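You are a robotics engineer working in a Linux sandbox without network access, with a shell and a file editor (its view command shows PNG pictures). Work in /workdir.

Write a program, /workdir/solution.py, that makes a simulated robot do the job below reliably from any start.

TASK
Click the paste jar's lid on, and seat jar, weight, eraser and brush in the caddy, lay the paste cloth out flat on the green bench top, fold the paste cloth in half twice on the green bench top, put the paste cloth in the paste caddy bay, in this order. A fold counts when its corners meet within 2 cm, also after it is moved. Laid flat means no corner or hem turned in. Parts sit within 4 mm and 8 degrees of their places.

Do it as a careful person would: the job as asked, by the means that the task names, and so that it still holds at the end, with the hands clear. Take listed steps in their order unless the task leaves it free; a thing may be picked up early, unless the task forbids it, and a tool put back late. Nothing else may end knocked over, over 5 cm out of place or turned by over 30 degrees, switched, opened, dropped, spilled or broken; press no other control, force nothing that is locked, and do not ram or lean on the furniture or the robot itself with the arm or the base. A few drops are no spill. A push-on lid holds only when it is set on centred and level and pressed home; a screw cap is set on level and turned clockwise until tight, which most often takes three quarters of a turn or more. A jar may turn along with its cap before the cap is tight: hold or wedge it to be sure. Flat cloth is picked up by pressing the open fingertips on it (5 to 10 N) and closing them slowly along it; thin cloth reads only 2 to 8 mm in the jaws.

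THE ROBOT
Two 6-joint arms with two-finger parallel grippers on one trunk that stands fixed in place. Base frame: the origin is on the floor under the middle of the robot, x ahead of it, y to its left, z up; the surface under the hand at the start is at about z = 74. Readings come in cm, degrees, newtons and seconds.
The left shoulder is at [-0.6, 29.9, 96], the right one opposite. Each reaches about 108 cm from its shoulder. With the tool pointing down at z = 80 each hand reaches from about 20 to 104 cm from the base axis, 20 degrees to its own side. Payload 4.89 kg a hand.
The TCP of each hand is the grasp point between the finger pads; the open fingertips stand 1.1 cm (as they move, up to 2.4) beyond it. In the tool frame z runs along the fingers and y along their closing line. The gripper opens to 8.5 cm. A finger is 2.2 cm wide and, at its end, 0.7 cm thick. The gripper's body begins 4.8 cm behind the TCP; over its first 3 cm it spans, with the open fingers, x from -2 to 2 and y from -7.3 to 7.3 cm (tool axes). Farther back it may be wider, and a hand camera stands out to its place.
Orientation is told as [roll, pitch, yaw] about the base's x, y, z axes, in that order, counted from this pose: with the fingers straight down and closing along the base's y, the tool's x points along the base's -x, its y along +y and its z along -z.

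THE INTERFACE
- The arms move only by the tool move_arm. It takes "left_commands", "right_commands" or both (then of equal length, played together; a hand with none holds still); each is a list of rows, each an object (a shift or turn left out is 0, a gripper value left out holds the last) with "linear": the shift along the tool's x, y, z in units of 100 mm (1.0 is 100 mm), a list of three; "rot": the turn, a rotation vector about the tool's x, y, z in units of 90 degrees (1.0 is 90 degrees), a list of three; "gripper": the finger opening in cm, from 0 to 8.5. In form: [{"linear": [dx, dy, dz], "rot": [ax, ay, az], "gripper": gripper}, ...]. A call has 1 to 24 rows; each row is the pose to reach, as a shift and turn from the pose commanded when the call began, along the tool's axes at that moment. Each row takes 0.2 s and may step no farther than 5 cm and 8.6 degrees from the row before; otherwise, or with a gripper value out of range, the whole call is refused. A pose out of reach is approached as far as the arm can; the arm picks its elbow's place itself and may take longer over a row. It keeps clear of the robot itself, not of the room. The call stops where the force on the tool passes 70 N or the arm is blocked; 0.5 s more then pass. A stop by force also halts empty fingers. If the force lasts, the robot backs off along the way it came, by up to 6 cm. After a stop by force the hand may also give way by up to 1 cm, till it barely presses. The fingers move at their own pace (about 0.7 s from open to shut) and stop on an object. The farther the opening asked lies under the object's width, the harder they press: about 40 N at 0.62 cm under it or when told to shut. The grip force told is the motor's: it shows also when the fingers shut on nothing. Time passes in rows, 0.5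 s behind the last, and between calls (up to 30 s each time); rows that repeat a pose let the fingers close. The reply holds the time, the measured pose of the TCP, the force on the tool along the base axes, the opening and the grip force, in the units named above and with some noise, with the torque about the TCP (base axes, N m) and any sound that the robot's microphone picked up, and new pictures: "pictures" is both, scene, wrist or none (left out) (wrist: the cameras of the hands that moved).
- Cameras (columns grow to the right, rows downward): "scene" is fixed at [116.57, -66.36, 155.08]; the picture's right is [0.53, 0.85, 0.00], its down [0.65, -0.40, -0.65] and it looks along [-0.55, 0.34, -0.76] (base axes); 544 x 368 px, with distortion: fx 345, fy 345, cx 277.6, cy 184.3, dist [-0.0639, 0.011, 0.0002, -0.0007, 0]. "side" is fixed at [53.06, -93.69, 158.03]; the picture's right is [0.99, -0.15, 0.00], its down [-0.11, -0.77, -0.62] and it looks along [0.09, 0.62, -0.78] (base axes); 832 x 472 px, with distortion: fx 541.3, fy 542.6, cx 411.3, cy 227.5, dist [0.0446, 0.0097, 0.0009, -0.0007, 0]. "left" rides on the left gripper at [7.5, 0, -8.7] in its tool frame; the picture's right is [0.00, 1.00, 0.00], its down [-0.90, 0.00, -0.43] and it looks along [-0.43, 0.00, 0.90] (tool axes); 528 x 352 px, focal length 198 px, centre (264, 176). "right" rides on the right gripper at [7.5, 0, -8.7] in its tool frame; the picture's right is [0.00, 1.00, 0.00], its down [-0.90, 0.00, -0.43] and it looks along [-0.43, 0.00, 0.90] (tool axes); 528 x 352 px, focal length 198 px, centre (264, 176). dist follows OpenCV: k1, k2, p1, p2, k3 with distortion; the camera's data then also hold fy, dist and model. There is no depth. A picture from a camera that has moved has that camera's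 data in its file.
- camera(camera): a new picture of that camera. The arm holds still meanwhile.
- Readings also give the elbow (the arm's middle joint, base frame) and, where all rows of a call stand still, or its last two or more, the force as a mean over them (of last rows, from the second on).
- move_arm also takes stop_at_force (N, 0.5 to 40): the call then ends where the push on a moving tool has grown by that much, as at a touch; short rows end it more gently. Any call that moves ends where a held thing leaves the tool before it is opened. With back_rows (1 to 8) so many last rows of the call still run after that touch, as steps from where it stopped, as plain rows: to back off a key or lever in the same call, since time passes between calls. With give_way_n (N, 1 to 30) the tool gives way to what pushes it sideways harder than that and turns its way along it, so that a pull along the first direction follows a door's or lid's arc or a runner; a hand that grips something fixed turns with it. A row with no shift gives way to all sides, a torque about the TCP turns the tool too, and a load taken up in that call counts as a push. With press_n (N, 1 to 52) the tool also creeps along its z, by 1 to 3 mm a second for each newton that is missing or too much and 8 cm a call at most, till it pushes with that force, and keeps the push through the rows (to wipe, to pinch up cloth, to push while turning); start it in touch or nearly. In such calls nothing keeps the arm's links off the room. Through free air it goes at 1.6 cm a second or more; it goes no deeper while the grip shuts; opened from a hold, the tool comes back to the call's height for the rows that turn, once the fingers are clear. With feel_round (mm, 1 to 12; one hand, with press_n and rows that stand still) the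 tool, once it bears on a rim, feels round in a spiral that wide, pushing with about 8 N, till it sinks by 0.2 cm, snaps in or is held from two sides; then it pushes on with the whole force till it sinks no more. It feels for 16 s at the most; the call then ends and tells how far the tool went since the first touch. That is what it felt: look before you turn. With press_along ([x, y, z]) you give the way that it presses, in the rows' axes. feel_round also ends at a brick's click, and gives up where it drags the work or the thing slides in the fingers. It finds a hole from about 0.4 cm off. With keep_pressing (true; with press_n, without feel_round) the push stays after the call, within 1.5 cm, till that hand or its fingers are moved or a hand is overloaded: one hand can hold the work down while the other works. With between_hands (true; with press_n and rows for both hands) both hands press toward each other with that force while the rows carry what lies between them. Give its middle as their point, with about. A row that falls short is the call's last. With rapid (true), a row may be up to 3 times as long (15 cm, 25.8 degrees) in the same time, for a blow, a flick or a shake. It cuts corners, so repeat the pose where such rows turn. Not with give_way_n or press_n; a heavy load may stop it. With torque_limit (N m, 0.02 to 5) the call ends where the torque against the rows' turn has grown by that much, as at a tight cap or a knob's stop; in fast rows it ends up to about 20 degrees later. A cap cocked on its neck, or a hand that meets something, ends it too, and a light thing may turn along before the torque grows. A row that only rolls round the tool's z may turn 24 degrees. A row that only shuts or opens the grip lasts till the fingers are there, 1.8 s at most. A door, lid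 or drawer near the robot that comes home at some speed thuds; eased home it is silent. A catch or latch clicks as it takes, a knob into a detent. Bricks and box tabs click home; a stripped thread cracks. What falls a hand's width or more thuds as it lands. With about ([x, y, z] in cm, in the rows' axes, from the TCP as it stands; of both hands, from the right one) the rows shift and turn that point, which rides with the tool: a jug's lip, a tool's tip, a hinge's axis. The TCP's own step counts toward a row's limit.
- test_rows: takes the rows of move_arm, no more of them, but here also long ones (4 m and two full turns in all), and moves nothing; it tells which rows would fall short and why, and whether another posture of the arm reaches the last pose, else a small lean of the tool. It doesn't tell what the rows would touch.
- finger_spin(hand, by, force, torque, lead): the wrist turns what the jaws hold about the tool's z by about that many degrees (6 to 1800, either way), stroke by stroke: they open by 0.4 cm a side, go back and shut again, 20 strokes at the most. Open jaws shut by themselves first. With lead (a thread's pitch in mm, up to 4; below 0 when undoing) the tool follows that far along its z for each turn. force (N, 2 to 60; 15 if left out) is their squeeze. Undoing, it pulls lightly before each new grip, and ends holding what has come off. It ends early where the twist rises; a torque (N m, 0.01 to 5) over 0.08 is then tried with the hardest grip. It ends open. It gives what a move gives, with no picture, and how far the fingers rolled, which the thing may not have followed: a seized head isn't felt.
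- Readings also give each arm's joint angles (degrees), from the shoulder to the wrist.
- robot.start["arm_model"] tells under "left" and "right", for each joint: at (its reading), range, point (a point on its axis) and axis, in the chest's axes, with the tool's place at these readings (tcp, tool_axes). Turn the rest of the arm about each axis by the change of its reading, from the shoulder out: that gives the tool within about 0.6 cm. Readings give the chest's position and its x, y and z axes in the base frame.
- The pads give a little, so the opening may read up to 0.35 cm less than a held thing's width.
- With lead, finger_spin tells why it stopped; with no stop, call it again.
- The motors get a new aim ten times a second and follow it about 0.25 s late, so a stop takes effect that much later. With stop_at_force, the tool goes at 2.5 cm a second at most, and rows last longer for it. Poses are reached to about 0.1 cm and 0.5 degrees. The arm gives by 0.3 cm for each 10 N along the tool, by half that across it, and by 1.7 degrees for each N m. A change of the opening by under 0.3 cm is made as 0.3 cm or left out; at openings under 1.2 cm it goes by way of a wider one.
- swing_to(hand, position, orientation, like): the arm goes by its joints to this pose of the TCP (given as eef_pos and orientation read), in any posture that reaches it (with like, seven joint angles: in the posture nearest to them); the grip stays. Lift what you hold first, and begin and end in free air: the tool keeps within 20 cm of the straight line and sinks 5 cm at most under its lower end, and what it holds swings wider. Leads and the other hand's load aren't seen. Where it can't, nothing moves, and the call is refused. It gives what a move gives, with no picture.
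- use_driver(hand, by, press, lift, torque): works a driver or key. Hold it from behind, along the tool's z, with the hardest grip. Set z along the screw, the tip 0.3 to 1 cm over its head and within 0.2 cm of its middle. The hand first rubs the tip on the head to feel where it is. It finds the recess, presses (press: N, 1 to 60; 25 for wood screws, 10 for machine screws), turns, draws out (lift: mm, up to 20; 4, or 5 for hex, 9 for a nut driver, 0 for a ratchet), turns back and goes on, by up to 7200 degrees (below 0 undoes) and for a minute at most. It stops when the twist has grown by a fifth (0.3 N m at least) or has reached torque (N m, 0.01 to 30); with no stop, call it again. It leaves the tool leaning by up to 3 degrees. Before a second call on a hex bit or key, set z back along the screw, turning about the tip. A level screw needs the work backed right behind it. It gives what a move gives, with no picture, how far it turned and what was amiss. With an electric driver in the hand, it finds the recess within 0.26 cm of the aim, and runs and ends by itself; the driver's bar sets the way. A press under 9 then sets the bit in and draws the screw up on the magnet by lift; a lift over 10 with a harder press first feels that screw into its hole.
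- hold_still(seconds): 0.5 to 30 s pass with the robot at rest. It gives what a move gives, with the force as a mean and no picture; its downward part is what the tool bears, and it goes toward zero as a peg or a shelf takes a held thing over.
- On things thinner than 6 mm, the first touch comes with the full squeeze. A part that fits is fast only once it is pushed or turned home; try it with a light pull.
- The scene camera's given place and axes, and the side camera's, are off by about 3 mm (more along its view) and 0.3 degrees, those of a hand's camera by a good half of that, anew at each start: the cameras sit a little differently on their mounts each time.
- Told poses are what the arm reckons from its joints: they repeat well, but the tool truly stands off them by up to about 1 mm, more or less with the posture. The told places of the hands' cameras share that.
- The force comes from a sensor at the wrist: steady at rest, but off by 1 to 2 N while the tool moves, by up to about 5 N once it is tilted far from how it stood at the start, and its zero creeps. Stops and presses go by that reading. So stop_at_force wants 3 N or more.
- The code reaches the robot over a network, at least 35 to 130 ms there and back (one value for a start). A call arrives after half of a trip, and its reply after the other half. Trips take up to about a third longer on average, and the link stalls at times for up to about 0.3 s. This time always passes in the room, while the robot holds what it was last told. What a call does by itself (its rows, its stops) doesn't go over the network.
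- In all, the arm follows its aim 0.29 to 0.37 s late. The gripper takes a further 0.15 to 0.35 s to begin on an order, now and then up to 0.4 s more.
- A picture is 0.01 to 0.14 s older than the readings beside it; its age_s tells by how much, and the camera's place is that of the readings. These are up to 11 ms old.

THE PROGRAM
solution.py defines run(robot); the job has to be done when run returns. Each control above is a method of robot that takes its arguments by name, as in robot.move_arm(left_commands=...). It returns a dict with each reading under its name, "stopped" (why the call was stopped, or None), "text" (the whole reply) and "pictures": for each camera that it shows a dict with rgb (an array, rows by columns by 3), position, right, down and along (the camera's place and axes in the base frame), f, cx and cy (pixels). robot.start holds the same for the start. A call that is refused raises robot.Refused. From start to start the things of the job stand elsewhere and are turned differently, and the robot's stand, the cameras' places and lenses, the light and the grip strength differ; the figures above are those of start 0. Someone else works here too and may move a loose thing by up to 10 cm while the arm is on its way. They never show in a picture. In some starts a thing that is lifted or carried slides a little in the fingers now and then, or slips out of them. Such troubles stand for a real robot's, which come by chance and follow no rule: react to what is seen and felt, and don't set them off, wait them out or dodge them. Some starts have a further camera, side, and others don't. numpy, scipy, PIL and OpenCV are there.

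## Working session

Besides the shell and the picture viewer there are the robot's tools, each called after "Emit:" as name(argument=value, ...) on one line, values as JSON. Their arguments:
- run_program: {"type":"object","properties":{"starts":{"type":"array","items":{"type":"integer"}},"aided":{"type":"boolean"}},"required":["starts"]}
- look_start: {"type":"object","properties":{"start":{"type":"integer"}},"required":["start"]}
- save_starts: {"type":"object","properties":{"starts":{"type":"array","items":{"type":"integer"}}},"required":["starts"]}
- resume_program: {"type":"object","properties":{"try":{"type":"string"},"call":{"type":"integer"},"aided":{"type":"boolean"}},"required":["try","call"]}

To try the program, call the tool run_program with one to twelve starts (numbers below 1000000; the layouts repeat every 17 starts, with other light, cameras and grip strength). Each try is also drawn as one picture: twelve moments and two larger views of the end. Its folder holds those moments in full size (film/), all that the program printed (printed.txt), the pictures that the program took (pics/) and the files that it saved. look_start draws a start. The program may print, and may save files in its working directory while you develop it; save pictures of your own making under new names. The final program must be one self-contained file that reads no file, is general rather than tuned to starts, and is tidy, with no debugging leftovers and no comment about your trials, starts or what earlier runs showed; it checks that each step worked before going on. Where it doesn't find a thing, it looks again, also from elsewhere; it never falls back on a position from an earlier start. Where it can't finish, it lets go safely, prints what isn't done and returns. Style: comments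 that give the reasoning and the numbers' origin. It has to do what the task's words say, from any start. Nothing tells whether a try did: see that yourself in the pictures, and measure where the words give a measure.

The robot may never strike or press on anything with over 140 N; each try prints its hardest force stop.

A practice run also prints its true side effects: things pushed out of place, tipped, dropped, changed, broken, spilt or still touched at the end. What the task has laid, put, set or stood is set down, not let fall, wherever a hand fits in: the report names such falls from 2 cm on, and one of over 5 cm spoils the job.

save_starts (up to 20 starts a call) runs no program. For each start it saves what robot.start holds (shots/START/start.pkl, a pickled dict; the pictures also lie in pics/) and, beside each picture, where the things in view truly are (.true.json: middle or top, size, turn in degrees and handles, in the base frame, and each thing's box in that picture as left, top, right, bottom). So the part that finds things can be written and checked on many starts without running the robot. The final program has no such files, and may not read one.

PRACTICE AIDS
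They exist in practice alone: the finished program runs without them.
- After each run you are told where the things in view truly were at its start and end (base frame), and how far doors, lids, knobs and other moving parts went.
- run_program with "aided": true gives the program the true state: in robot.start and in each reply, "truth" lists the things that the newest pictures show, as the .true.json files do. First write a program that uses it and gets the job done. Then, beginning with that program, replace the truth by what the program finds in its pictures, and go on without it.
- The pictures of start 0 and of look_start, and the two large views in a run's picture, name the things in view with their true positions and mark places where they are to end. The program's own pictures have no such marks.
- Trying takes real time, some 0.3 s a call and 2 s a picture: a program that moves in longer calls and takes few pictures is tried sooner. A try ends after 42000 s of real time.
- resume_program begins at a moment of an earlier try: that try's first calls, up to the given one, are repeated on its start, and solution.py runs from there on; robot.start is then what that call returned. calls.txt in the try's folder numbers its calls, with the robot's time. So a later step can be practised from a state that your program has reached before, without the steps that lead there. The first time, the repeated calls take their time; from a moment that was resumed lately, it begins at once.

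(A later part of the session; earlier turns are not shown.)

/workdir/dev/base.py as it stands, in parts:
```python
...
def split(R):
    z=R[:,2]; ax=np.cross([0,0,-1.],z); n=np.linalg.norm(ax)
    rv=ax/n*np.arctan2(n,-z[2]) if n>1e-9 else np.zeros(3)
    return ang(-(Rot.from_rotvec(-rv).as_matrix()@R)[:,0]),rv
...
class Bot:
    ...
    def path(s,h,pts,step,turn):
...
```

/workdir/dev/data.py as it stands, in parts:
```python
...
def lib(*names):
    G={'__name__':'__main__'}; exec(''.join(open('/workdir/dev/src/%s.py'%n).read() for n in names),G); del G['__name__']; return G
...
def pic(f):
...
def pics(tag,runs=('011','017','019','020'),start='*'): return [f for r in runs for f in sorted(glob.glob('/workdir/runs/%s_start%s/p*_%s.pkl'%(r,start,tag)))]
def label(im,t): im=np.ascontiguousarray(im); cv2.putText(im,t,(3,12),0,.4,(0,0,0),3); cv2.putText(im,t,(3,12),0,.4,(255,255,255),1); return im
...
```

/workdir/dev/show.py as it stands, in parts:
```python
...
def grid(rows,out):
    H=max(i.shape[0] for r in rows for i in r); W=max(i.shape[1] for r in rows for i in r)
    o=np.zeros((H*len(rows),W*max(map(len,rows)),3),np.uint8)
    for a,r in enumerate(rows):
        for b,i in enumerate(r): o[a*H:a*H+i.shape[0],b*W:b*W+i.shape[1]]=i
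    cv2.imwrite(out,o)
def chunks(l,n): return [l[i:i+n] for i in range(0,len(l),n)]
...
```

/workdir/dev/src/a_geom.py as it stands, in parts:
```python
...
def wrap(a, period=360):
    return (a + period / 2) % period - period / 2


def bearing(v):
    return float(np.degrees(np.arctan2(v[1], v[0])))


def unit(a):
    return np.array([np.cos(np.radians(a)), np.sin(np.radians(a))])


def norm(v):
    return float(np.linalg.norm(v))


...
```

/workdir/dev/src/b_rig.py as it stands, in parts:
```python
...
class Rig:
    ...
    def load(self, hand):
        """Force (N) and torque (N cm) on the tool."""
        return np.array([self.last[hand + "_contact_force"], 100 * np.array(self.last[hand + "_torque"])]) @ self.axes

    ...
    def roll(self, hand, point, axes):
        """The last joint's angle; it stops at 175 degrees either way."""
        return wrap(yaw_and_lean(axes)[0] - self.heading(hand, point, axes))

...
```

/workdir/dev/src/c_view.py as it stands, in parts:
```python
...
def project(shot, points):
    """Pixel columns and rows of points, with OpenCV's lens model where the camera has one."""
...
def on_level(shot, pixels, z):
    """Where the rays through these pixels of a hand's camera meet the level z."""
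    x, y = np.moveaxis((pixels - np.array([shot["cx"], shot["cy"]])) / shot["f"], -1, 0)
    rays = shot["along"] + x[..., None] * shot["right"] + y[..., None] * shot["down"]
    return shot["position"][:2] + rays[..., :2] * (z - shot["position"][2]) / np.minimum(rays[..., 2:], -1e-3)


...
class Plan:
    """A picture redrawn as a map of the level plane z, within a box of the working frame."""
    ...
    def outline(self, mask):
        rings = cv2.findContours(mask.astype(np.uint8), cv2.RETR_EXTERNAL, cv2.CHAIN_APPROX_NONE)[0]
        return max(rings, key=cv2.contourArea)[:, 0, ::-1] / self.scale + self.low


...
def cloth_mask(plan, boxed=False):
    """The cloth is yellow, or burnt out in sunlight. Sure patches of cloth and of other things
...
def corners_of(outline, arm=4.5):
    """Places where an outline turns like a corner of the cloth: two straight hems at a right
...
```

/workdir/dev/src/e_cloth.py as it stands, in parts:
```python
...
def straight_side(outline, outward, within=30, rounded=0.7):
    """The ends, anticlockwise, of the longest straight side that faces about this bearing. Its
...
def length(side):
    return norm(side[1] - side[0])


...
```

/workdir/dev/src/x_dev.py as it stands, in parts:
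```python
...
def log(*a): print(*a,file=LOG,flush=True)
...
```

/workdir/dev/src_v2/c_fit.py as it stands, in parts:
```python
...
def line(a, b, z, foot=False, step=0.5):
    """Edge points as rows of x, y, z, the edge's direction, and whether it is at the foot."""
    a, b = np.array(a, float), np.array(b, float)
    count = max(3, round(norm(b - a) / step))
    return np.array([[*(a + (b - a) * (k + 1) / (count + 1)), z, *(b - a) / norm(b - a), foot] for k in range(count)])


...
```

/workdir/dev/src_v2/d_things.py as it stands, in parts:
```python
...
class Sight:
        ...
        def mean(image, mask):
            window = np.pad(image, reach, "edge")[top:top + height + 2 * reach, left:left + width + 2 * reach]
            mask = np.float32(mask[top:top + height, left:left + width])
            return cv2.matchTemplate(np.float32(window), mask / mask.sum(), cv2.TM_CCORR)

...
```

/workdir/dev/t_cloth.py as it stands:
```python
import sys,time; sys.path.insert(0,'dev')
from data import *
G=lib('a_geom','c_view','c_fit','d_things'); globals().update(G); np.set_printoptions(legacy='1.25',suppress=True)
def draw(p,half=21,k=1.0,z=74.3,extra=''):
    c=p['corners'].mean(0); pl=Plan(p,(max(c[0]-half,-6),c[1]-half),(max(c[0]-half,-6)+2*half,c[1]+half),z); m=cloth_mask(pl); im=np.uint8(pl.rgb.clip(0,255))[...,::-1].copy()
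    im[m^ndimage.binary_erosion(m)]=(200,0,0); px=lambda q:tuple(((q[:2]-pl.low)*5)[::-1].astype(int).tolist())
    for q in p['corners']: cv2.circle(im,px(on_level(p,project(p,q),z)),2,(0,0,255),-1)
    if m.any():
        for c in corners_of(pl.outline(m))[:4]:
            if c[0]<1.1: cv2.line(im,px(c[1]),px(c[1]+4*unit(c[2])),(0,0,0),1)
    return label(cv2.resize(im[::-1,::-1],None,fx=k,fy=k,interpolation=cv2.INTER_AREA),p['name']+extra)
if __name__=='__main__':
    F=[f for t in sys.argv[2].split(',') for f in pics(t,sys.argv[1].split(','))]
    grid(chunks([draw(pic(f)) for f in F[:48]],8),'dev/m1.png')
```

View /workdir/dev/m1.png

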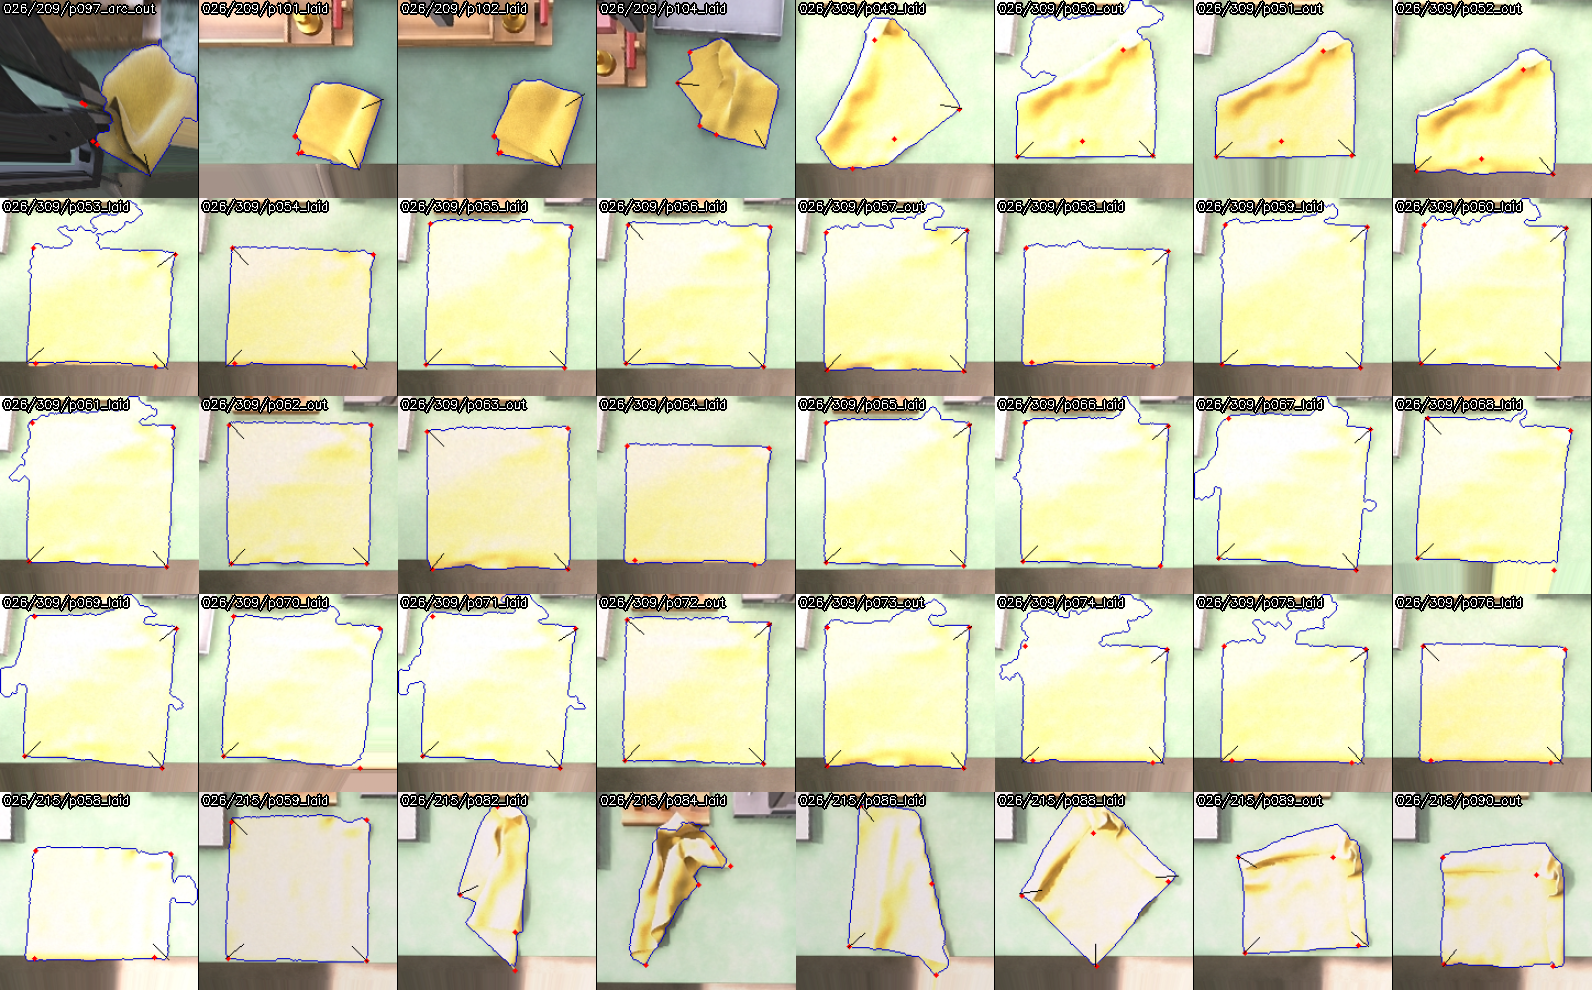

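```bash
cd /workdir; cat > dev/t_l.py <<'E'
import sys; sys.path.insert(0,'dev')
from data import *
G=lib('a_geom','c_view')
rows=[]
for s in (304,309,317,302):
    F=sorted(glob.glob('runs/026_start%d/p*.pkl'%s))
    sel=[F[0]]+[f for f in F if 'laid' in f][2:3]+[f for f in F if 'edge' in f][1:2]
    if s==302: sel=F[:3]
    rows.append([label(cv2.resize(pic(f)['rgb'][...,::-1],(528,352),interpolation=cv2.INTER_AREA),f[5:]) for f in sel])
grid(rows,'dev/m1.png')
E
python3 dev/t_l.py; cat dev/data.py
```

```text
"""pictures with truth in the bench frame (dev only)"""
import sys,glob,pickle,os,numpy as np,cv2
sys.path.insert(0,'/workdir/dev')
from show import grid,chunks
def lib(*names):
    G={'__name__':'__main__'}; exec(''.join(open('/workdir/dev/src/%s.py'%n).read() for n in names),G); del G['__name__']; return G
NAMES={'lid':'jar lid','jar':'paste jar','weight':'brass weight','eraser':'eraser','brush':'paste brush','bay':'paste caddy bay','tray':'drip tray'}
def pic(f):
    p=pickle.load(open(f,'rb')); T=p['truth']; t=T['green bench top']; a=t['yaw']+90; c,s=np.cos(np.radians(a)),np.sin(np.radians(a)); R=np.array([[c,-s,0],[s,c,0],[0,0,1]])
    o=np.array([*t['top'][:2],0])-R@[40,-49.1,0]
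    if '/011_' in f: p['position']=p['position']+[32,0,0]; p['corners']=p['corners']+[32,0,0]
    elif 'frame' in p:
        o2,a2=p['frame']; c,s=np.cos(np.radians(a2)),np.sin(np.radians(a2)); R2=np.array([[c,-s,0],[s,c,0],[0,0,1]])
        p['position']=(o2+R2@p['position']-o)@R
        for k in('right','down','along'): p[k]=(R2@p[k])@R
        if 'corners' in p: p['corners']=(o2+p['corners']@R2.T-o)@R
    else:
        p['position']=p['position']+[1,0,0]; p['corners']=p['corners']+[1,0,0]
    p['T']={k:((np.array(T[n].get('centre',T[n].get('top')))-o)@R,T[n]['yaw']-a+90) for k,n in NAMES.items() if n in T}
    p['name']=f.split('runs/')[1].replace('_start','/').replace('.pkl',''); return p
def pics(tag,runs=('011','017','019','020'),start='*'): return [f for r in runs for f in sorted(glob.glob('/workdir/runs/%s_start%s/p*_%s.pkl'%(r,start,tag)))]
def label(im,t): im=np.ascontiguousarray(im); cv2.putText(im,t,(3,12),0,.4,(0,0,0),3); cv2.putText(im,t,(3,12),0,.4,(255,255,255),1); return im
def overlay(G,p,shape,pose,size=(500,400),z=2.5,rows=195,text=''):
    i=cv2.resize(p['rgb'][:,:,::-1],None,fx=z,fy=z,interpolation=cv2.INTER_CUBIC); U=G['project'](p,G['placed'](G['Edges'](p,rows=rows).visible(shape,pose)[0],pose))*z
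    for u in U: cv2.circle(i,tuple((u-.5).round().astype(int).tolist()),0 if z<2 else 1,(255,0,0) if len(shape)>200 else (0,0,0),-1)
    lo=np.clip((U.min(0)+U.max(0))/2-np.array(size)/2,0,np.array(i.shape[1::-1])-size).astype(int) if len(U) else (0,0); return label(i[lo[1]:lo[1]+size[1],lo[0]:lo[0]+size[0]],p.get('name','')+' '+text)
```

View /workdir/dev/m1.png

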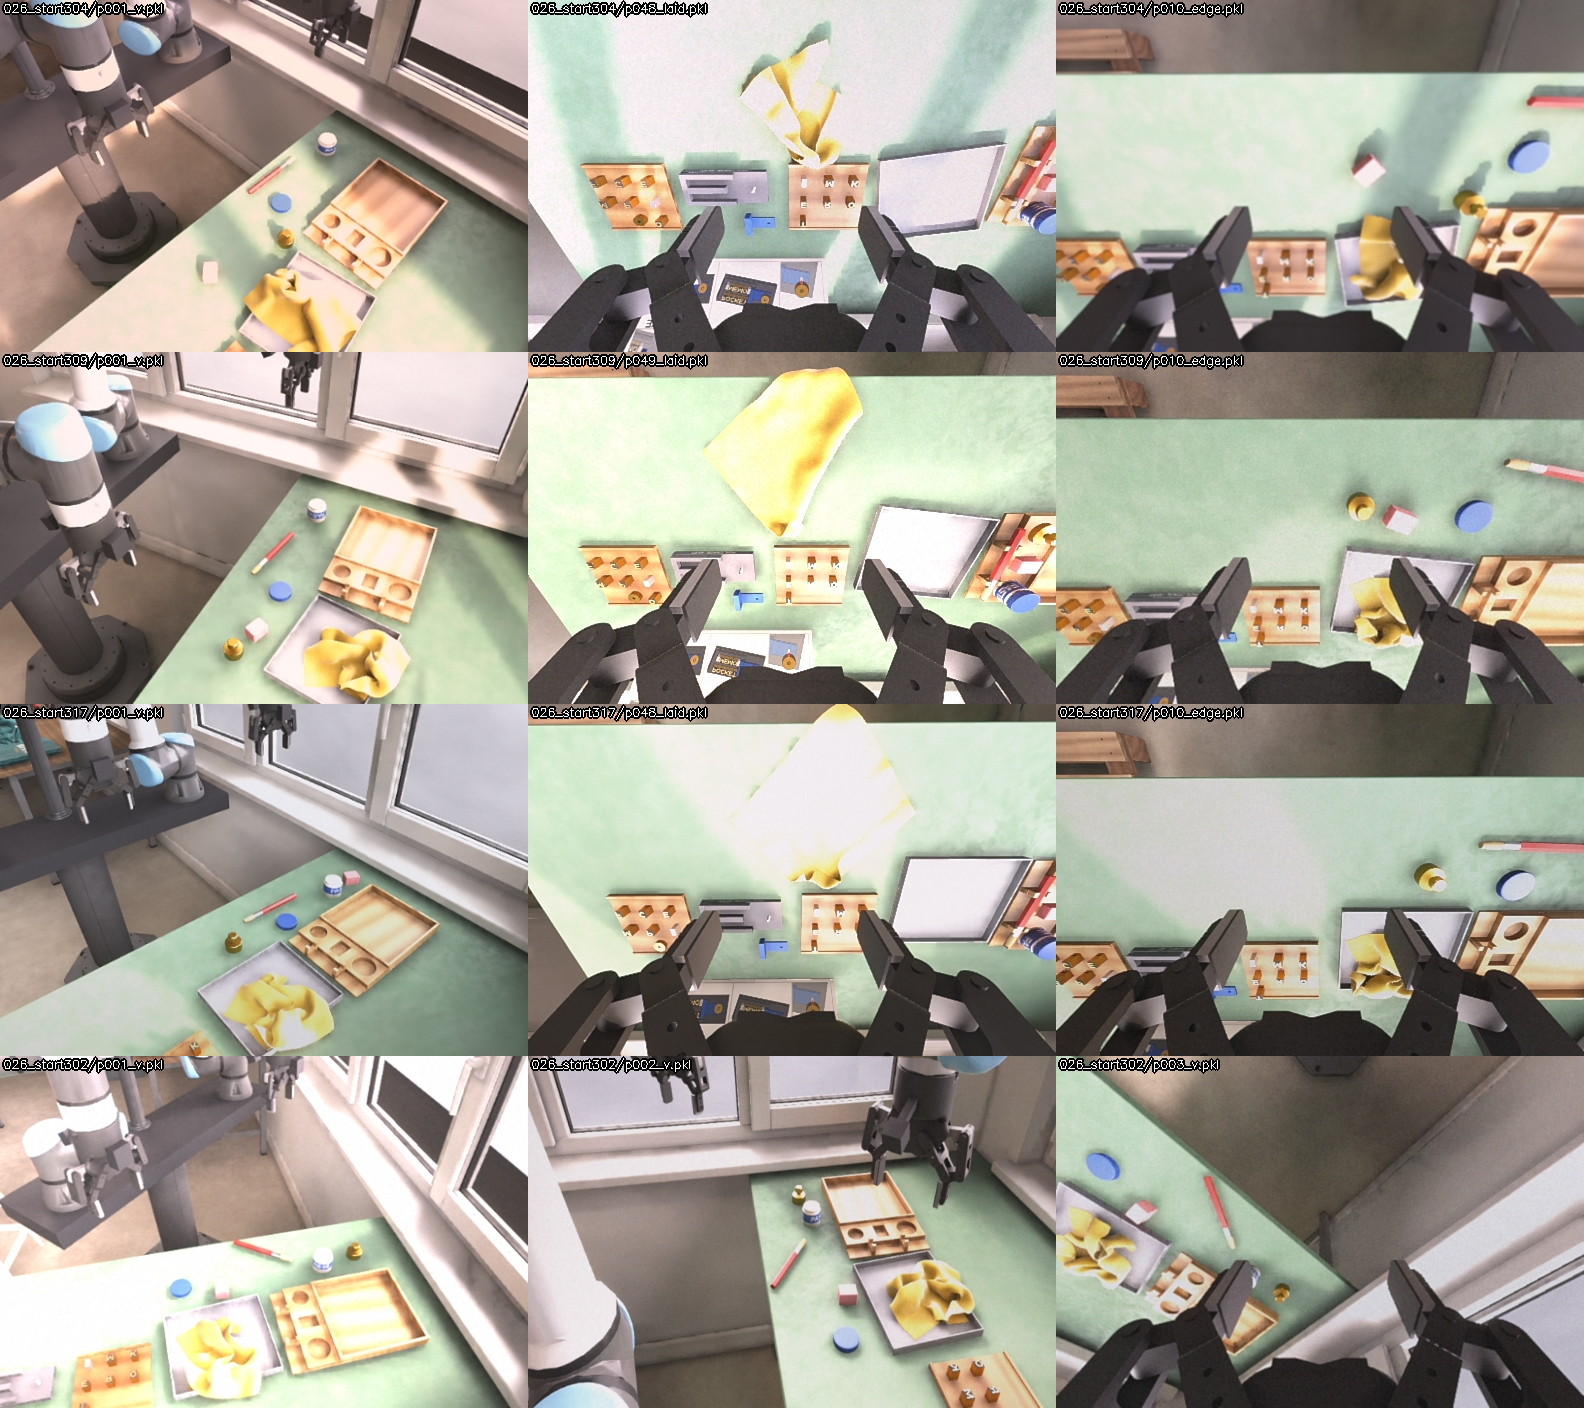

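```bash
cd /workdir; ls runs/025_start304/ | head -40; cat > dev/t_l.py <<'E'
import sys; sys.path.insert(0,'dev')
from data import *
F=sorted(glob.glob('runs/025_start304/p*.pkl'))[-10:]+sorted(glob.glob('runs/025_start317/p*.pkl'))[-10:]
grid(chunks([label(cv2.resize(pic(f)['rgb'][...,::-1],(316,211),interpolation=cv2.INTER_AREA),f[14:]) for f in F],5),'dev/m1.png')
for s in (317,309):
  print([(f[-12:-4],int(np.percentile(p['rgb'][:200,:,1],99)),int(p['rgb'].mean())) for f in sorted(glob.glob('runs/026_start%d/p*.pkl'%s))[46:66] for p in [pic(f)]])
E
python3 dev/t_l.py; ls dev/*.py
```

```text
calls.txt
film
film.png
log.txt
p001_v.pkl
p002_v.pkl
p003_x00.pkl
p004_x01.pkl
p005_x02.pkl
p006_x03.pkl
p007_x04.pkl
p008_x05.pkl
p009_x06.pkl
p010_x07.pkl
p011_x08.pkl
p012_x09.pkl
p013_x10.pkl
p014_x11.pkl
p015_x12.pkl
p016_x13.pkl
p017_end.pkl
pics
printed.txt
solution.py
[('047_laid', 220, 153), ('048_laid', 242, 170), ('p049_out', 231, 157), ('p050_out', 244, 166), ('p051_out', 205, 139), ('p052_out', 212, 142), ('053_laid', 235, 163), ('054_laid', 246, 170), ('p055_out', 238, 162), ('p056_out', 218, 147), ('p057_out', 224, 152), ('p058_out', 243, 165), ('p059_out', 216, 148), ('p060_out', 243, 165), ('p061_out', 233, 158), ('p062_out', 241, 164), ('063_laid', 234, 155), ('p064_out', 205, 138), ('065_laid', 233, 153), ('p066_out', 230, 156)]
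[('047_laid', 249, 171), ('048_hang', 255, 153), ('049_laid', 255, 186), ('p050_out', 255, 185), ('p051_out', 255, 180), ('p052_out', 255, 181), ('053_laid', 255, 185), ('054_laid', 251, 174), ('055_laid', 255, 182), ('056_laid', 255, 181), ('p057_out', 255, 181), ('058_laid', 255, 182), ('059_laid', 255, 185), ('060_laid', 255, 186), ('061_laid', 255, 189), ('p062_out', 245, 166), ('p063_out', 248, 169), ('064_laid', 249, 173), ('065_laid', 255, 185), ('066_laid', 255, 187)]
dev/base.py
dev/brief.py
dev/cl.py
dev/data.py
dev/dry.py
dev/e1.py
dev/e2.py
dev/e3.py
dev/e4.py
dev/e5.py
dev/e6.py
dev/e7.py
dev/e8.py
dev/e9.py
dev/e_cloth_pinch.py
dev/e_expo.py
dev/e_fold2.py
dev/ed.py
dev/fake.py
dev/kin.py
dev/mont.py
dev/parts_dev.py
dev/show.py
dev/t_caddy.py
dev/t_cloth.py
dev/t_cmp.py
dev/t_drag.py
dev/t_half.py
dev/t_l.py
dev/t_parts.py
dev/t_raw.py
dev/t_seq.py
dev/u.py
```

View /workdir/dev/m1.png

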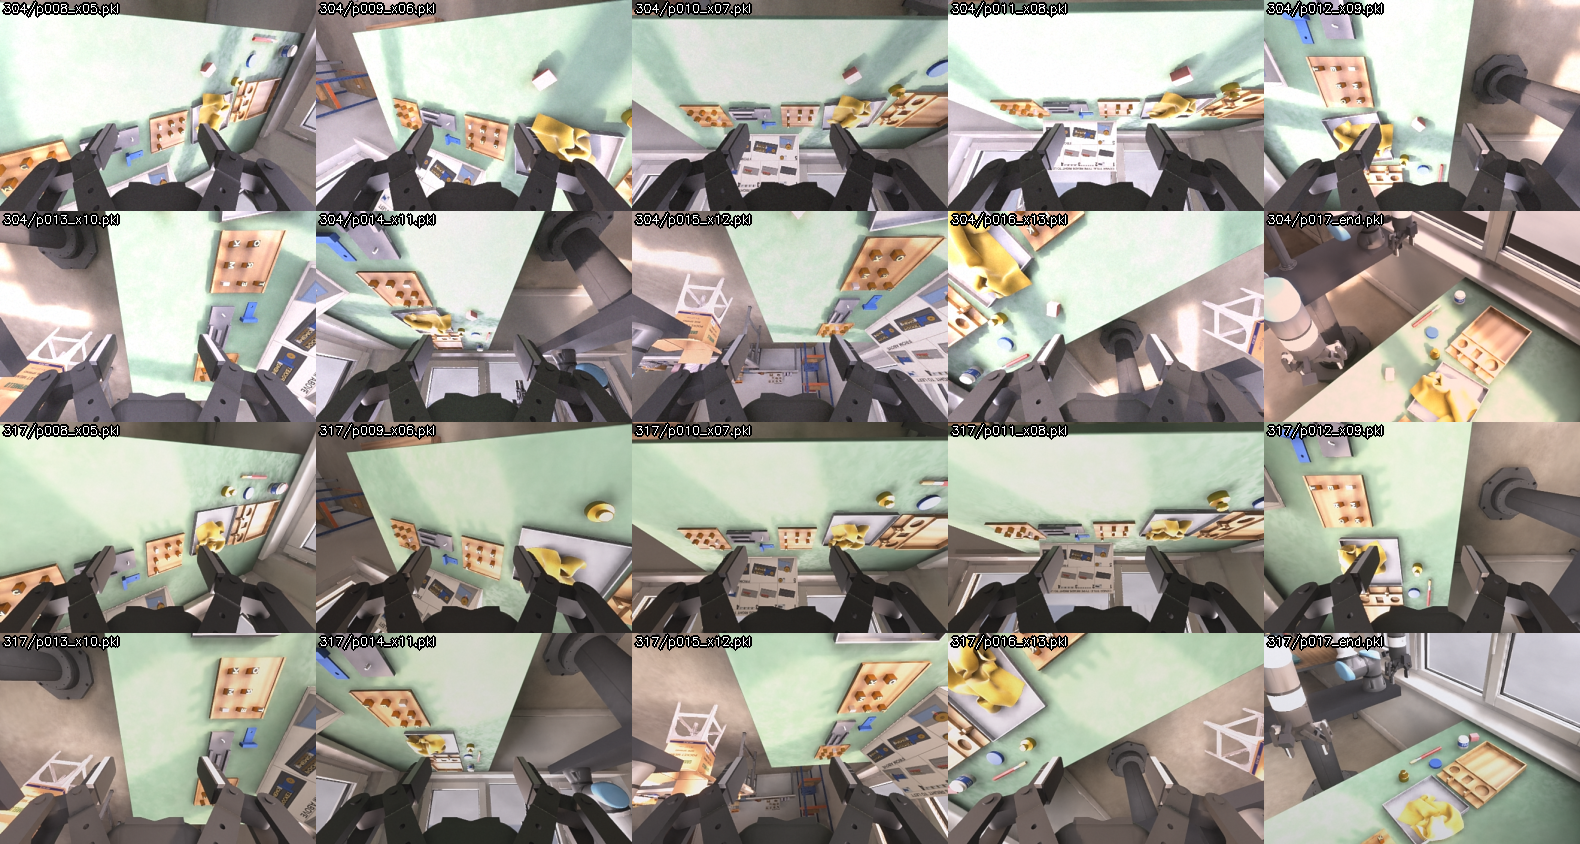

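```bash
cd /workdir; cat dev/e_expo.py; cat > dev/t_l.py <<'E'
import sys; sys.path.insert(0,'dev')
from data import *
G=lib('a_geom','c_view')
for r,s,sl in (('025',317,slice(0,17)),('026',317,slice(0,58)),('025',304,slice(0,17)),('026',304,slice(0,52))):
  print(r,s)
  for f in sorted(glob.glob('runs/%s_start%d/p*.pkl'%(r,s)))[sl]:
    p=pic(f); o=[]
    for P in ([6,-78,74],[20,-55,74],[10,-20,74]):
        u=G['project'](p,np.array(P,float)).astype(int)
        o.append(p['rgb'][u[1]-2:u[1]+3,u[0]-2:u[0]+3].mean((0,1)).round().astype(int).tolist() if 3<u[0]<520 and 3<u[1]<(200 if p['hand'] else 360) else '-')
    if o[0]!='-' or o[1]!='-': print('  ',f[-12:-4],p['hand'] and p['hand'][0],int(p['rgb'].mean()),*o)
E
python3 dev/t_l.py
```

```text
def run(robot):
    rig=Dev(robot); survey(rig); rig.park('left'); y=-61 if rig.shoulder('right')[0]<-40 else -35
    for k,(d,yaw,lean,grip) in enumerate([(36,0,(0,0),8.5),(36,0,(0,0),8.5),(36,0,(0,0),0),(28,0,(0,0),8.5),(22,0,(0,0),8.5),(36,0,(0,25),8.5),(36,0,(0,-25),8.5),(36,0,(25,0),8.5),(30,0,(40,0),8.5),(36,90,(0,0),8.5),(36,-90,(0,0),8.5),(36,90,(0,35),8.5),(36,-90,(0,-35),8.5),(36,150,(0,0),8.5)]):
        rig.tag='x%02d'%k
        try: rig.look('right',at([13,y],74),d,tool(yaw,lean),grip)
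        except Trouble as t: log(k,t)
    rig.finish()
025 317
   7/p001_v None 151 [199, 208, 196] [201, 211, 197] [136, 157, 139]
   7/p002_v None 151 [199, 208, 196] [201, 210, 197] [135, 157, 139]
   p003_x00 right 160 [234, 238, 223] [231, 235, 221] [217, 217, 215]
   p004_x01 right 144 [213, 223, 201] [211, 220, 200] [199, 200, 195]
   p005_x02 right 143 [212, 223, 201] [209, 220, 198] [186, 188, 184]
   p006_x03 right 161 [216, 229, 204] [216, 226, 205] -
   p007_x04 right 161 [212, 225, 199] [211, 219, 200] -
   p008_x05 right 154 [230, 241, 218] [230, 238, 218] [217, 218, 198]
   p009_x06 right 134 [207, 220, 194] [206, 218, 195] -
   p010_x07 right 138 [216, 227, 204] [218, 225, 206] [217, 208, 204]
   p011_x08 right 144 [224, 231, 214] [223, 227, 213] -
   p012_x09 right 143 - [230, 240, 218] -
   p013_x10 right 144 - [212, 223, 200] -
   p014_x11 right 121 - [212, 214, 205] -
   p015_x12 right 144 [220, 234, 205] [217, 234, 204] -
   p016_x13 right 152 [213, 224, 201] [213, 225, 200] -
   p017_end None 156 [199, 208, 196] [202, 210, 198] [135, 156, 139]
026 317
   7/p001_v None 151 [199, 208, 196] [201, 210, 197] [135, 157, 139]
   7/p002_v None 151 [199, 208, 196] [200, 210, 196] [136, 157, 140]
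   009_edge left 133 - [215, 219, 210] [224, 220, 222]
   010_edge left 138 [201, 204, 196] [212, 211, 210] [214, 213, 213]
   seek_jar left 140 - [209, 214, 202] [214, 208, 206]
   seek_jar left 138 [201, 204, 195] [206, 209, 202] [189, 196, 192]
   seek_lid left 143 - [213, 219, 206] [213, 213, 209]
   seek_lid left 143 [209, 213, 203] [213, 215, 208] [199, 204, 202]
   over_lid left 143 - [206, 214, 199] [189, 197, 191]
   seek_jar left 147 - [219, 224, 212] [227, 223, 222]
   seek_jar left 150 [219, 222, 213] [225, 227, 220] [217, 223, 220]
   k_weight left 146 - [218, 223, 210] [215, 216, 212]
   k_weight left 150 [217, 220, 212] [223, 225, 219] [214, 217, 215]
   r_weight left 149 - [206, 211, 199] [193, 198, 195]
   k_eraser left 129 - [192, 197, 186] [198, 196, 194]
   k_eraser left 154 [222, 225, 217] [229, 231, 224] [219, 225, 222]
   ek_brush left 139 - [207, 213, 200] [211, 209, 207]
   ek_brush left 151 [220, 223, 214] [225, 227, 220] [212, 217, 214]
   043_tray right 143 - [225, 227, 216] -
   045_laid right 133 - [209, 210, 200] -
   046_hang left 133 [233, 232, 228] - -
   047_laid right 153 [219, 217, 210] [218, 214, 216] [188, 207, 188]
   048_laid right 170 [240, 238, 231] [241, 236, 239] -
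   p049_out right 157 [230, 228, 223] [229, 222, 150] [197, 218, 198]
   p050_out right 166 [243, 241, 235] [242, 234, 158] [210, 231, 210]
   p051_out right 139 [204, 201, 197] [205, 199, 148] -
   p052_out right 142 [212, 209, 204] [210, 202, 134] [180, 199, 181]
   053_laid right 163 [233, 231, 225] [233, 227, 145] -
   054_laid right 170 [243, 242, 235] [246, 238, 167] -
   p055_out right 162 [238, 235, 230] [236, 226, 151] [203, 225, 205]
   p056_out right 147 [217, 215, 210] [217, 210, 149] [186, 206, 187]
   p057_out right 152 [223, 220, 215] [220, 199, 131] -
   p058_out right 165 [242, 240, 234] [241, 230, 157] [208, 229, 208]
025 304
   4/p001_v None 149 - [245, 227, 208] [141, 152, 163]
   4/p002_v None 149 - [245, 227, 208] [141, 153, 164]
   p003_x00 right 180 [252, 253, 250] [249, 250, 247] [141, 157, 157]
   p004_x01 right 165 [233, 240, 230] [226, 235, 227] [128, 140, 136]
   p005_x02 right 166 [233, 241, 231] [230, 238, 230] [134, 149, 146]
   p006_x03 right 177 [235, 243, 233] [227, 236, 227] -
   p007_x04 right 189 [248, 255, 246] [239, 246, 238] -
   p008_x05 right 170 [241, 252, 239] [242, 248, 243] [168, 183, 182]
   p009_x06 right 169 [246, 254, 244] [234, 251, 233] -
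   p010_x07 right 147 [216, 225, 214] [214, 220, 213] [119, 132, 129]
   p011_x08 right 179 [254, 254, 253] [254, 254, 254] -
   p012_x09 right 162 - [248, 254, 247] -
   p013_x10 right 174 [248, 254, 246] [237, 251, 237] -
   p014_x11 right 142 - [238, 240, 236] -
   p015_x12 right 153 [220, 230, 219] [207, 225, 207] -
   p016_x13 right 175 [239, 246, 238] [236, 250, 235] -
   p017_end None 150 - [248, 227, 210] [146, 158, 167]
026 304
   4/p001_v None 149 - [245, 227, 208] [141, 153, 164]
   4/p002_v None 149 - [245, 227, 208] [141, 152, 164]
   009_edge left 128 - [205, 224, 199] [143, 160, 154]
   010_edge left 150 [217, 230, 212] [223, 234, 219] [152, 166, 153]
   seek_jar left 126 - [197, 216, 190] [144, 165, 173]
   seek_jar left 144 [211, 222, 205] [210, 225, 206] [144, 161, 151]
   seek_lid left 133 - [209, 229, 203] [141, 165, 193]
   seek_lid left 143 [209, 222, 203] [208, 224, 204] [158, 174, 158]
   seek_jar left 130 - [205, 225, 199] [211, 230, 203]
   seek_jar left 159 [232, 245, 226] [230, 247, 226] [233, 250, 227]
   k_weight left 136 - [214, 234, 207] [220, 240, 212]
   k_weight left 151 [219, 233, 213] [220, 236, 216] [221, 237, 215]
   r_weight left 149 - [202, 221, 198] [210, 227, 204]
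   k_eraser left 124 - [196, 214, 190] [202, 219, 194]
   k_eraser left 145 [211, 223, 205] [210, 225, 206] [212, 227, 206]
   r_eraser left 159 [204, 218, 199] [207, 223, 202] -
   e_eraser left 143 - [196, 214, 190] -
   ek_brush left 132 - [207, 227, 201] [214, 233, 206]
   ek_brush left 143 [207, 220, 201] [206, 222, 203] [209, 224, 203]
   043_tray right 158 - [237, 240, 236] -
   044_tray right 166 - [244, 248, 243] -
   046_hang left 125 [220, 227, 214] - -
   047_laid right 190 [254, 254, 254] [254, 254, 254] [253, 251, 251]
   048_laid right 179 [238, 233, 235] [239, 229, 233] -
   049_laid right 195 [255, 255, 255] [254, 253, 254] -
   050_hang right 147 [254, 253, 254] - -
   051_laid right 187 [254, 254, 254] [254, 250, 253] [246, 243, 242]
   052_laid right 195 [254, 253, 254] [254, 253, 254] -
```

```bash
cd /workdir; cat dev/t_drag.py; grep -h -B2 -A1 "  hang" runs/026_start204/log.txt | head -8 | cut -c1-220; ls runs | tr '\n' ' ' | cut -c1-1500
```

```text
import sys,glob,re,numpy as np
np.set_printoptions(legacy='1.25',suppress=True,linewidth=200)
def C(l):
    s=l.split('|')[1]; s=s[s.index('[['):s.index(']]')+2]; return np.array([float(v) for v in re.findall(r'-?\d+\.?\d*',s)]).reshape(4,3)
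for d in sorted(glob.glob('/workdir/runs/%s_start*'%sys.argv[1])):
    L=open(d+'/log.txt').read().split('\n'); prev=None; last=None
    for i,l in enumerate(L):
        if l.startswith('LAID') and '|' in l: before=l
        if l.startswith('pinch') and i+2<len(L) and 'hang' in L[i+1]:
            nxt=[m for m in L[i+2:i+5] if m.startswith('LAID')]
            if not nxt or '|' not in L[i+1]: continue
            pl=np.array([float(v) for v in re.findall(r'-?\d+\.?\d*',l[:l.index(']')])]); c=C(before); h=C(L[i+1]); k=np.argmax(h[:,2]); dist=np.linalg.norm(c[:,:2]-pl,axis=1)
            top=h[k]; r=np.roll(h,-k,0)
            print(d[-3:],l.split(']')[1].split()[2][0],'a0',before.split()[2],'k',k,'same' if k==last else '    ','d%.1f'%dist[k],'n%.1f'%np.sort(dist)[1],'w',l.split()[-1],'z',r[:,2].round(),'sides',(r[[1,3],:2]-top[:2]).round().ravel(),'->',nxt[0].split()[2],nxt[0].split()[-2])
            last=k
LAID area 0.39 lack 8.7 sides [8.0, 8.0, 2.7, 13.2, 16.5] | [[38.6 -28.0 0.5] [37.5 -44.0 0.5] [44.0 -43.3 1.9] [52.3 -32.1 0.1]] 0.38 5.1
pinch [ 40.  -40.8] t 217.4 right [ 40.  -40.7  79.8] 144 [0. 0.] F [0.7, 0.1, -0.2] w 0.25
  hang | [[-7.3 -31.6 16.2] [-7.2 -34.6 33.0] [-9.5 -43.3 17.8] [-5.2 -35.8 6.5]] 0.17 37.1
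LAID area 0.88 lack 3.1 sides [5.9, 20.9, 17.7, 2.2, 2.6] | [[9.2 -21.8 0.6] [22.6 -35.8 1.1] [13.3 -51.5 0.3] [-3.3 -34.6 -2.6]] 0.85 2.8
--
LAID area 0.29 lack 9.6 sides [11.5, 13.5, 5.2, 14.0, 9.2] | [[3.0 -10.2 0.1] [6.6 -10.0 0.5] [7.1 -9.9 0.4] [2.7 -10.0 0.2]] 0.27 2.9
pinch [  3.8 -13.8] t 543.4 right [  3.7 -13.9  79.4] 16 [-0. -0.] F [0.5, 0.0, 0.1] w 0.37
  hang | [[-16.9 -36.8 21.9] [-7.4 -31.9 38.5] [-8.0 -32.2 37.5] [-8.0 -33.9 34.8]] 0.2 38.5
002_start0 003_start0 003_start12 003_start4 003_start8 004_start106 004_start123 004_start140 004_start157 004_start174 004_start191 004_start21 004_start38 004_start4 004_start55 004_start72 004_start89 005_start191 006_start106 006_start123 006_start140 006_start157 006_start174 006_start191 006_start21 006_start38 006_start4 006_start55 006_start72 006_start89 007_start106 007_start123 007_start140 007_start174 007_start21 007_start4 007_start55 007_start72 007_start89 008_start0 008_start1 008_start10 008_start11 008_start12 008_start13 008_start19 008_start2 008_start3 008_start4 008_start5 008_start8 009_start123 009_start140 009_start174 009_start21 009_start4 009_start55 009_start72 009_start89 010_start1 010_start10 010_start11 010_start18 010_start19 010_start2 010_start20 010_start27 010_start28 010_start3 011_start0 011_start1 011_start10 011_start11 011_start12 011_start13 011_start2 011_start3 011_start4 011_start5 011_start8 011_start9 012_start11 013_start11 014_start11 015_start11 016_start11 017_start0 017_start1 017_start10 017_start11 017_start12 017_start13 017_start2 017_start3 017_start4 017_start5 017_start8 017_start9 018_start0 018_start11 019_start0 019_start1 019_start10 019_start11 019_start12 019_start13 019_start2 019_start3 019_start4 019_start5 019_start8 019_start9 020_start0 020_start1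 020_start10 020_start11 020_start12 020_start13 020_start2 020_start3 020_start4 020_start5 020_start8 020_start9 021_start11 021_start14 021_start15 021_sta
```

```bash
cd /workdir; cat > dev/t_drag2.py <<'E'
import sys,glob,re,numpy as np
np.set_printoptions(legacy='1.25',suppress=True,linewidth=200)
def C(l):
    s=l.split('|')[1]; s=s[s.index('[['):s.index(']]')+2]; return np.array([float(v) for v in re.findall(r'-?\d+\.?\d*',s)]).reshape(4,3)
R=[]
for d in sorted(sum([glob.glob('/workdir/runs/%s_start*'%r) for r in ('021','022','026')],[])):
    L=open(d+'/log.txt').read().split('\n')
    y=[float(l.split()[1])-1 for l in L if l.startswith('station')]
    for i,l in enumerate(L):
        if l.startswith('pinch') and i+2<len(L) and 'hang' in L[i+1] and '|' in L[i+1]:
            nxt=[m for m in L[i+2:i+5] if m.startswith('LAID') and '|' in m]
            if not nxt: continue
            h=C(L[i+1]); k=np.argmax(h[:,2]); r=np.roll(h,-k,0)-[-7,y[0],0]
            if r[2,2]<9.5 and max(r[1,2],r[3,2])<21.5:
                e=np.roll(C(nxt[0]),-k,0)
                R.append((float(nxt[0].split()[-2]),float(l.split()[-1]),*r[2,:2],*r[1,:2],*r[3,:2],np.linalg.norm(r[1]-r[3]),r[2,2],np.linalg.norm(e[1]-e[3])))
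R=np.array(sorted(R)); print('open w | tail xy | B xy | D xy | BD hang, tail z, BD after'); 
for r in R: print('%.2f %.2f'%tuple(r[:2]),r[2:4].round(),r[4:6].round(),r[6:8].round(),r[8:].round())
E
python3 dev/t_drag2.py
```

```text
open w | tail xy | B xy | D xy | BD hang, tail z, BD after
0.34 0.40 [7. 1.] [0. 0.] [-2. -5.] [6. 9. 6.]
0.36 0.27 [4. 4.] [8. 3.] [ 4. -6.] [10.  5.  1.]
0.38 0.36 [ 2. -3.] [ 0. -2.] [-2.  5.] [ 8.  8. 12.]
0.38 0.36 [4. 1.] [-4. -3.] [4. 4.] [11.  9.  7.]
0.40 0.24 [-2. -1.] [3. 0.] [-2. -3.] [6. 7. 3.]
0.40 0.32 [3. 3.] [ 2. -4.] [ 1. -7.] [4. 8. 4.]
0.43 0.26 [-2.  2.] [-4.  0.] [3. 1.] [ 8.  7. 10.]
0.43 0.32 [-1.  5.] [-1. -6.] [5. 4.] [12.  8.  8.]
0.43 0.35 [-0.  2.] [ 2. -5.] [-1.  3.] [ 8.  8. 14.]
0.44 0.29 [2. 5.] [ 4. -5.] [-4.  6.] [13.  6. 14.]
0.44 0.40 [-0. -2.] [1. 1.] [1. 5.] [6. 8. 8.]
0.45 0.23 [1. 1.] [-2. -6.] [-0.  4.] [11.  6.  7.]
0.45 0.24 [ 2. -3.] [-4. -3.] [-1.  3.] [7. 7. 6.]
0.45 0.29 [-2.  2.] [-2.  0.] [2. 8.] [9. 6. 5.]
0.45 0.36 [4. 6.] [3. 6.] [10. -1.] [10.  8. 16.]
0.47 0.20 [ 2. -2.] [ 8. -3.] [-4. -2.] [13.  3. 15.]
0.47 0.72 [ 5. -0.] [-4.  2.] [4. 3.] [7. 8. 7.]
0.48 0.21 [2. 3.] [-4. -2.] [ 9. -0.] [13.  6.  4.]
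0.49 0.24 [ 1. -4.] [-2.  0.] [-2.  3.] [3. 6. 5.]
0.49 0.29 [ 5. -4.] [-2. -2.] [-0.  9.] [12.  5.  4.]
0.49 0.72 [ 6. -4.] [-8.  5.] [-2. -1.] [8. 3. 4.]
0.50 0.29 [7. 4.] [-0. -5.] [ 4. -2.] [6. 9. 6.]
0.53 0.33 [-2.  4.] [-4. -4.] [ 5. -6.] [9. 9. 9.]
0.55 0.29 [2. 5.] [ 4. -9.] [-0. -2.] [9. 5. 4.]
0.56 0.33 [1. 0.] [-3.  4.] [-6.  1.] [ 5.  5. 21.]
0.57 0.22 [ 9. -2.] [-2. -7.] [-1.  2.] [ 9.  8. 15.]
0.58 0.24 [ 4. -0.] [-1.  5.] [ 2. -6.] [13.  6. 20.]
0.61 0.24 [-1.  2.] [ 4. -4.] [-8. -0.] [14.  5. 13.]
0.61 0.27 [2. 0.] [-7. -4.] [-1.  1.] [ 8.  8. 22.]
0.63 0.19 [-2.  4.] [ 4. -5.] [ 4. -2.] [ 4.  4. 11.]
0.64 1.00 [2. 0.] [ 4. -0.] [-10.  -2.] [14.  5. 12.]
0.68 0.28 [6. 3.] [-1.  5.] [-10.  -0.] [10.  7. 22.]
0.69 0.28 [ 4. -2.] [-9.  1.] [1. 8.] [12.  6. 24.]
0.70 0.24 [6. 0.] [-7. -4.] [-1.  0.] [ 8.  8. 24.]
0.73 0.23 [5. 2.] [-3.  4.] [-9. -2.] [ 9.  7. 25.]
0.74 0.24 [5. 2.] [-10.  -6.] [-2. -1.] [ 9.  8. 26.]
0.74 0.28 [ 4. -0.] [-6. -6.] [-2.  1.] [ 8.  8. 27.]
0.74 0.30 [6. 2.] [-9. -6.] [-1.  2.] [12.  7. 25.]
0.75 0.28 [4. 0.] [-7. -5.] [-3.  1.] [ 8.  8. 28.]
0.81 0.29 [ 2. -2.] [-5. -7.] [-2.  3.] [11.  6. 30.]
0.82 0.24 [ 1. -0.] [-4. -6.] [-0.  4.] [12.  6. 30.]
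0.82 0.25 [ 2. -5.] [6. 4.] [-3.  1.] [11.  7. 29.]
0.82 0.36 [ 2. -2.] [-8.  4.] [-3.  5.] [ 6.  5. 29.]
0.83 0.23 [ 7. -0.] [-5. -7.] [-1.  3.] [10.  6. 30.]
0.83 0.29 [ 5. -3.] [-5. -7.] [1. 5.] [14.  7. 29.]
0.83 0.32 [ 4. -3.] [-6.  2.] [-2.  4.] [ 6.  6. 30.]
0.83 0.36 [6. 4.] [-5.  2.] [-8. -0.] [ 4.  7. 30.]
0.84 0.32 [ 5. -0.] [ 1. -8.] [-2.  3.] [11.  7. 30.]
0.85 0.25 [2. 0.] [-2. -7.] [-0.  4.] [12.  6. 30.]
0.90 0.33 [7. 0.] [-5. -9.] [ 5. 11.] [22.  8. 33.]
0.91 0.28 [-4.  2.] [-5. -1.] [5. 6.] [13.  6. 34.]
0.93 0.27 [2. 1.] [-1. -8.] [-1.  5.] [14.  6. 34.]
0.94 0.25 [-0. -2.] [-6. -4.] [-2.  6.] [10.  6. 34.]
0.96 0.23 [0. 2.] [-6. -8.] [-1.  4.] [13.  6. 34.]
```

```bash
cd /workdir; cat > dev/t_hem.py <<'E'
import sys; sys.path.insert(0,'dev')
from t_cloth import *
G=lib('a_geom','b_rig','c_view','c_fit','d_things','e_cloth'); globals().update(G)
out=[]
for r in ('021','022','026'):
  for f in pics('laid',[r]):
    if any('start%d'%s in f for s in (304,317,309)): continue
    p=pic(f); C=p['corners']; c=C.mean(0)
    if p['open']>0.8 or C[:,2].min()<60 or c[0]>30 or p['hand'] is None: continue
    pl=Plan(p,(-6,c[1]-30),(36,c[1]+30),74.2); m=cloth_mask(pl)
    if m.sum()<50*25: continue
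    o=pl.outline(m)
    if abs(cv2.contourArea(np.float32(o))/625-p['open'])>.12: continue
    if out and np.abs(out[-1]['C']-C).max()<.3: out.pop()
    out.append(dict(f=f,C=C,o=o,rgb=np.uint8(pl.rgb.clip(0,255)),low=pl.low,m=m,open=p['open'],Cp=on_level(p,project(p,C),74.2)))
print(len(out)); pickle.dump(out,open('/tmp/hem.pkl','wb'))
E
time python3 dev/t_hem.py
```

```text
170
real	0m15.922s
user	0m14.327s
sys	0m1.238s
```

```bash
cd /workdir; cat > dev/t_hem2.py <<'E'
import sys; sys.path.insert(0,'dev')
from t_cloth import *
G=lib('a_geom','b_rig','c_view','c_fit','d_things','e_cloth'); globals().update(G)
D=pickle.load(open('/tmp/hem.pkl','rb'))
def sides_of(o):
    S=[]
    for f in range(0,360,20):
        s=straight_side(o,f,10)
        if length(s)>16 and all(norm(s.mean(0)-t.mean(0))>4 for t in S): S.append(s)
    return S
def truth(d,s):
    best=0
    for e in (0,1):
        u=(s[1-e]-s[e])/length(s)
        for k in range(4):
            if norm(d['Cp'][k]-s[e])<2.2:
                for j in ((k+1)%4,(k-1)%4):
                    v=d['C'][j,:2]-d['C'][k,:2]
                    if norm(v)>15 and abs(wrap(bearing(v)-bearing(u)))<25:
                        other=min(norm(d['C'][i]-d['C'][k]) for i in range(4) if i!=k)
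                        best=max(best,2 if other>3 else 1)
    return best
R=[]
for d in D:
    L=np.log(ndimage.gaussian_filter(d['rgb'].astype(float)+1,(.7,.7,0))); cs=corners_of(d['o']); d['S']=[]
    for s in sides_of(d['o']):
        n=unit(bearing(s[1]-s[0])+90); pts=np.linspace(s[0],s[1],24)[2:-2]
        g=lambda dd,ch=1:ndimage.map_coordinates(L[...,ch],((pts+dd*n-d['low'])*5).T,order=1,mode='nearest')
        fl=sorted(min([c[0] for c in cs if norm(c[1]-e)<2]+[9]) for e in s)
        sat=lambda dd:g(dd,2)-g(dd,1)
        F=[length(s),*fl,np.abs(g(.5)-g(2.2)).mean(),np.abs(sat(.5)-sat(2.2)).mean(),np.median(g(-.6)-g(-2.5)),np.std(g(1.))]
        d['S'].append((s,F,truth(d,s))); R.append([truth(d,s),d['open'],*F])
R=np.array(R); pickle.dump(D,open('/tmp/hem2.pkl','wb'))
for t in (0,1,2):
    print(t,(R[:,0]==t).sum()); print(np.percentile(R[R[:,0]==t][:,1:],[10,25,50,75,90],0).round(3))
for lo,hi in ((0,.4),(.4,.5),(.5,.6),(.6,.8)):
    E=[d for d in D if lo<=d['open']<hi]; print(lo,len(E),sum(any(x[2]==2 and x[1][0]>17 for x in d['S']) for d in E),sum(any(x[2]==2 and x[1][0]>20 for x in d['S']) for d in E))
ims=[]
for d in [d for d in D if .36<d['open']<.66][::2][:48]:
    im=d['rgb'][...,::-1].copy(); px=lambda q:tuple(((q[:2]-d['low'])*5)[::-1].astype(int).tolist())
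    for s,F,t in d['S']: n=unit(bearing(s[1]-s[0])-90)*.8; cv2.line(im,px(s[0]+n),px(s[1]+n),[(0,0,255),(255,0,255),(255,0,0)][t],1)
    for q in d['Cp']: cv2.circle(im,px(q),2,(0,0,0),-1)
    ims.append(np.ascontiguousarray(im[::-1,::-1][:,52:248]))
grid(chunks(ims,8),'dev/m1.png')
E
time python3 dev/t_hem2.py
```

```text
0 167
[[ 0.35  16.914  0.622  1.066  0.034  0.094 -0.163  0.02 ]
 [ 0.405 18.053  0.747  1.736  0.066  0.151 -0.106  0.046]
 [ 0.47  20.168  1.046  2.618  0.124  0.216 -0.057  0.097]
 [ 0.635 22.22   1.627  9.     0.188  0.328 -0.025  0.149]
 [ 0.718 25.685  1.987  9.     0.27   0.406 -0.01   0.194]]
1 6
[[ 0.345 18.263  0.586  1.088  0.033  0.058 -0.101  0.031]
 [ 0.418 19.064  0.685  3.413  0.039  0.068 -0.087  0.033]
 [ 0.48  21.031  0.822  9.     0.05   0.076 -0.075  0.043]
 [ 0.498 23.818  0.934  9.     0.134  0.115 -0.051  0.094]
 [ 0.5   25.078  1.039  9.     0.193  0.131 -0.027  0.108]]
2 170
[[ 0.418 17.712  0.526  0.822  0.005  0.042 -0.089  0.005]
 [ 0.47  19.358  0.627  1.053  0.017  0.058 -0.044  0.018]
 [ 0.58  21.243  0.748  1.936  0.045  0.101 -0.02   0.055]
 [ 0.71  22.983  0.936  9.     0.116  0.165 -0.002  0.098]
 [ 0.761 25.373  1.576  9.     0.191  0.3    0.013  0.176]]
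0 53 12 5
0.4 56 35 29
0.5 23 19 15
0.6 37 36 35
real	0m10.753s
user	0m10.659s
sys	0m0.280s
```

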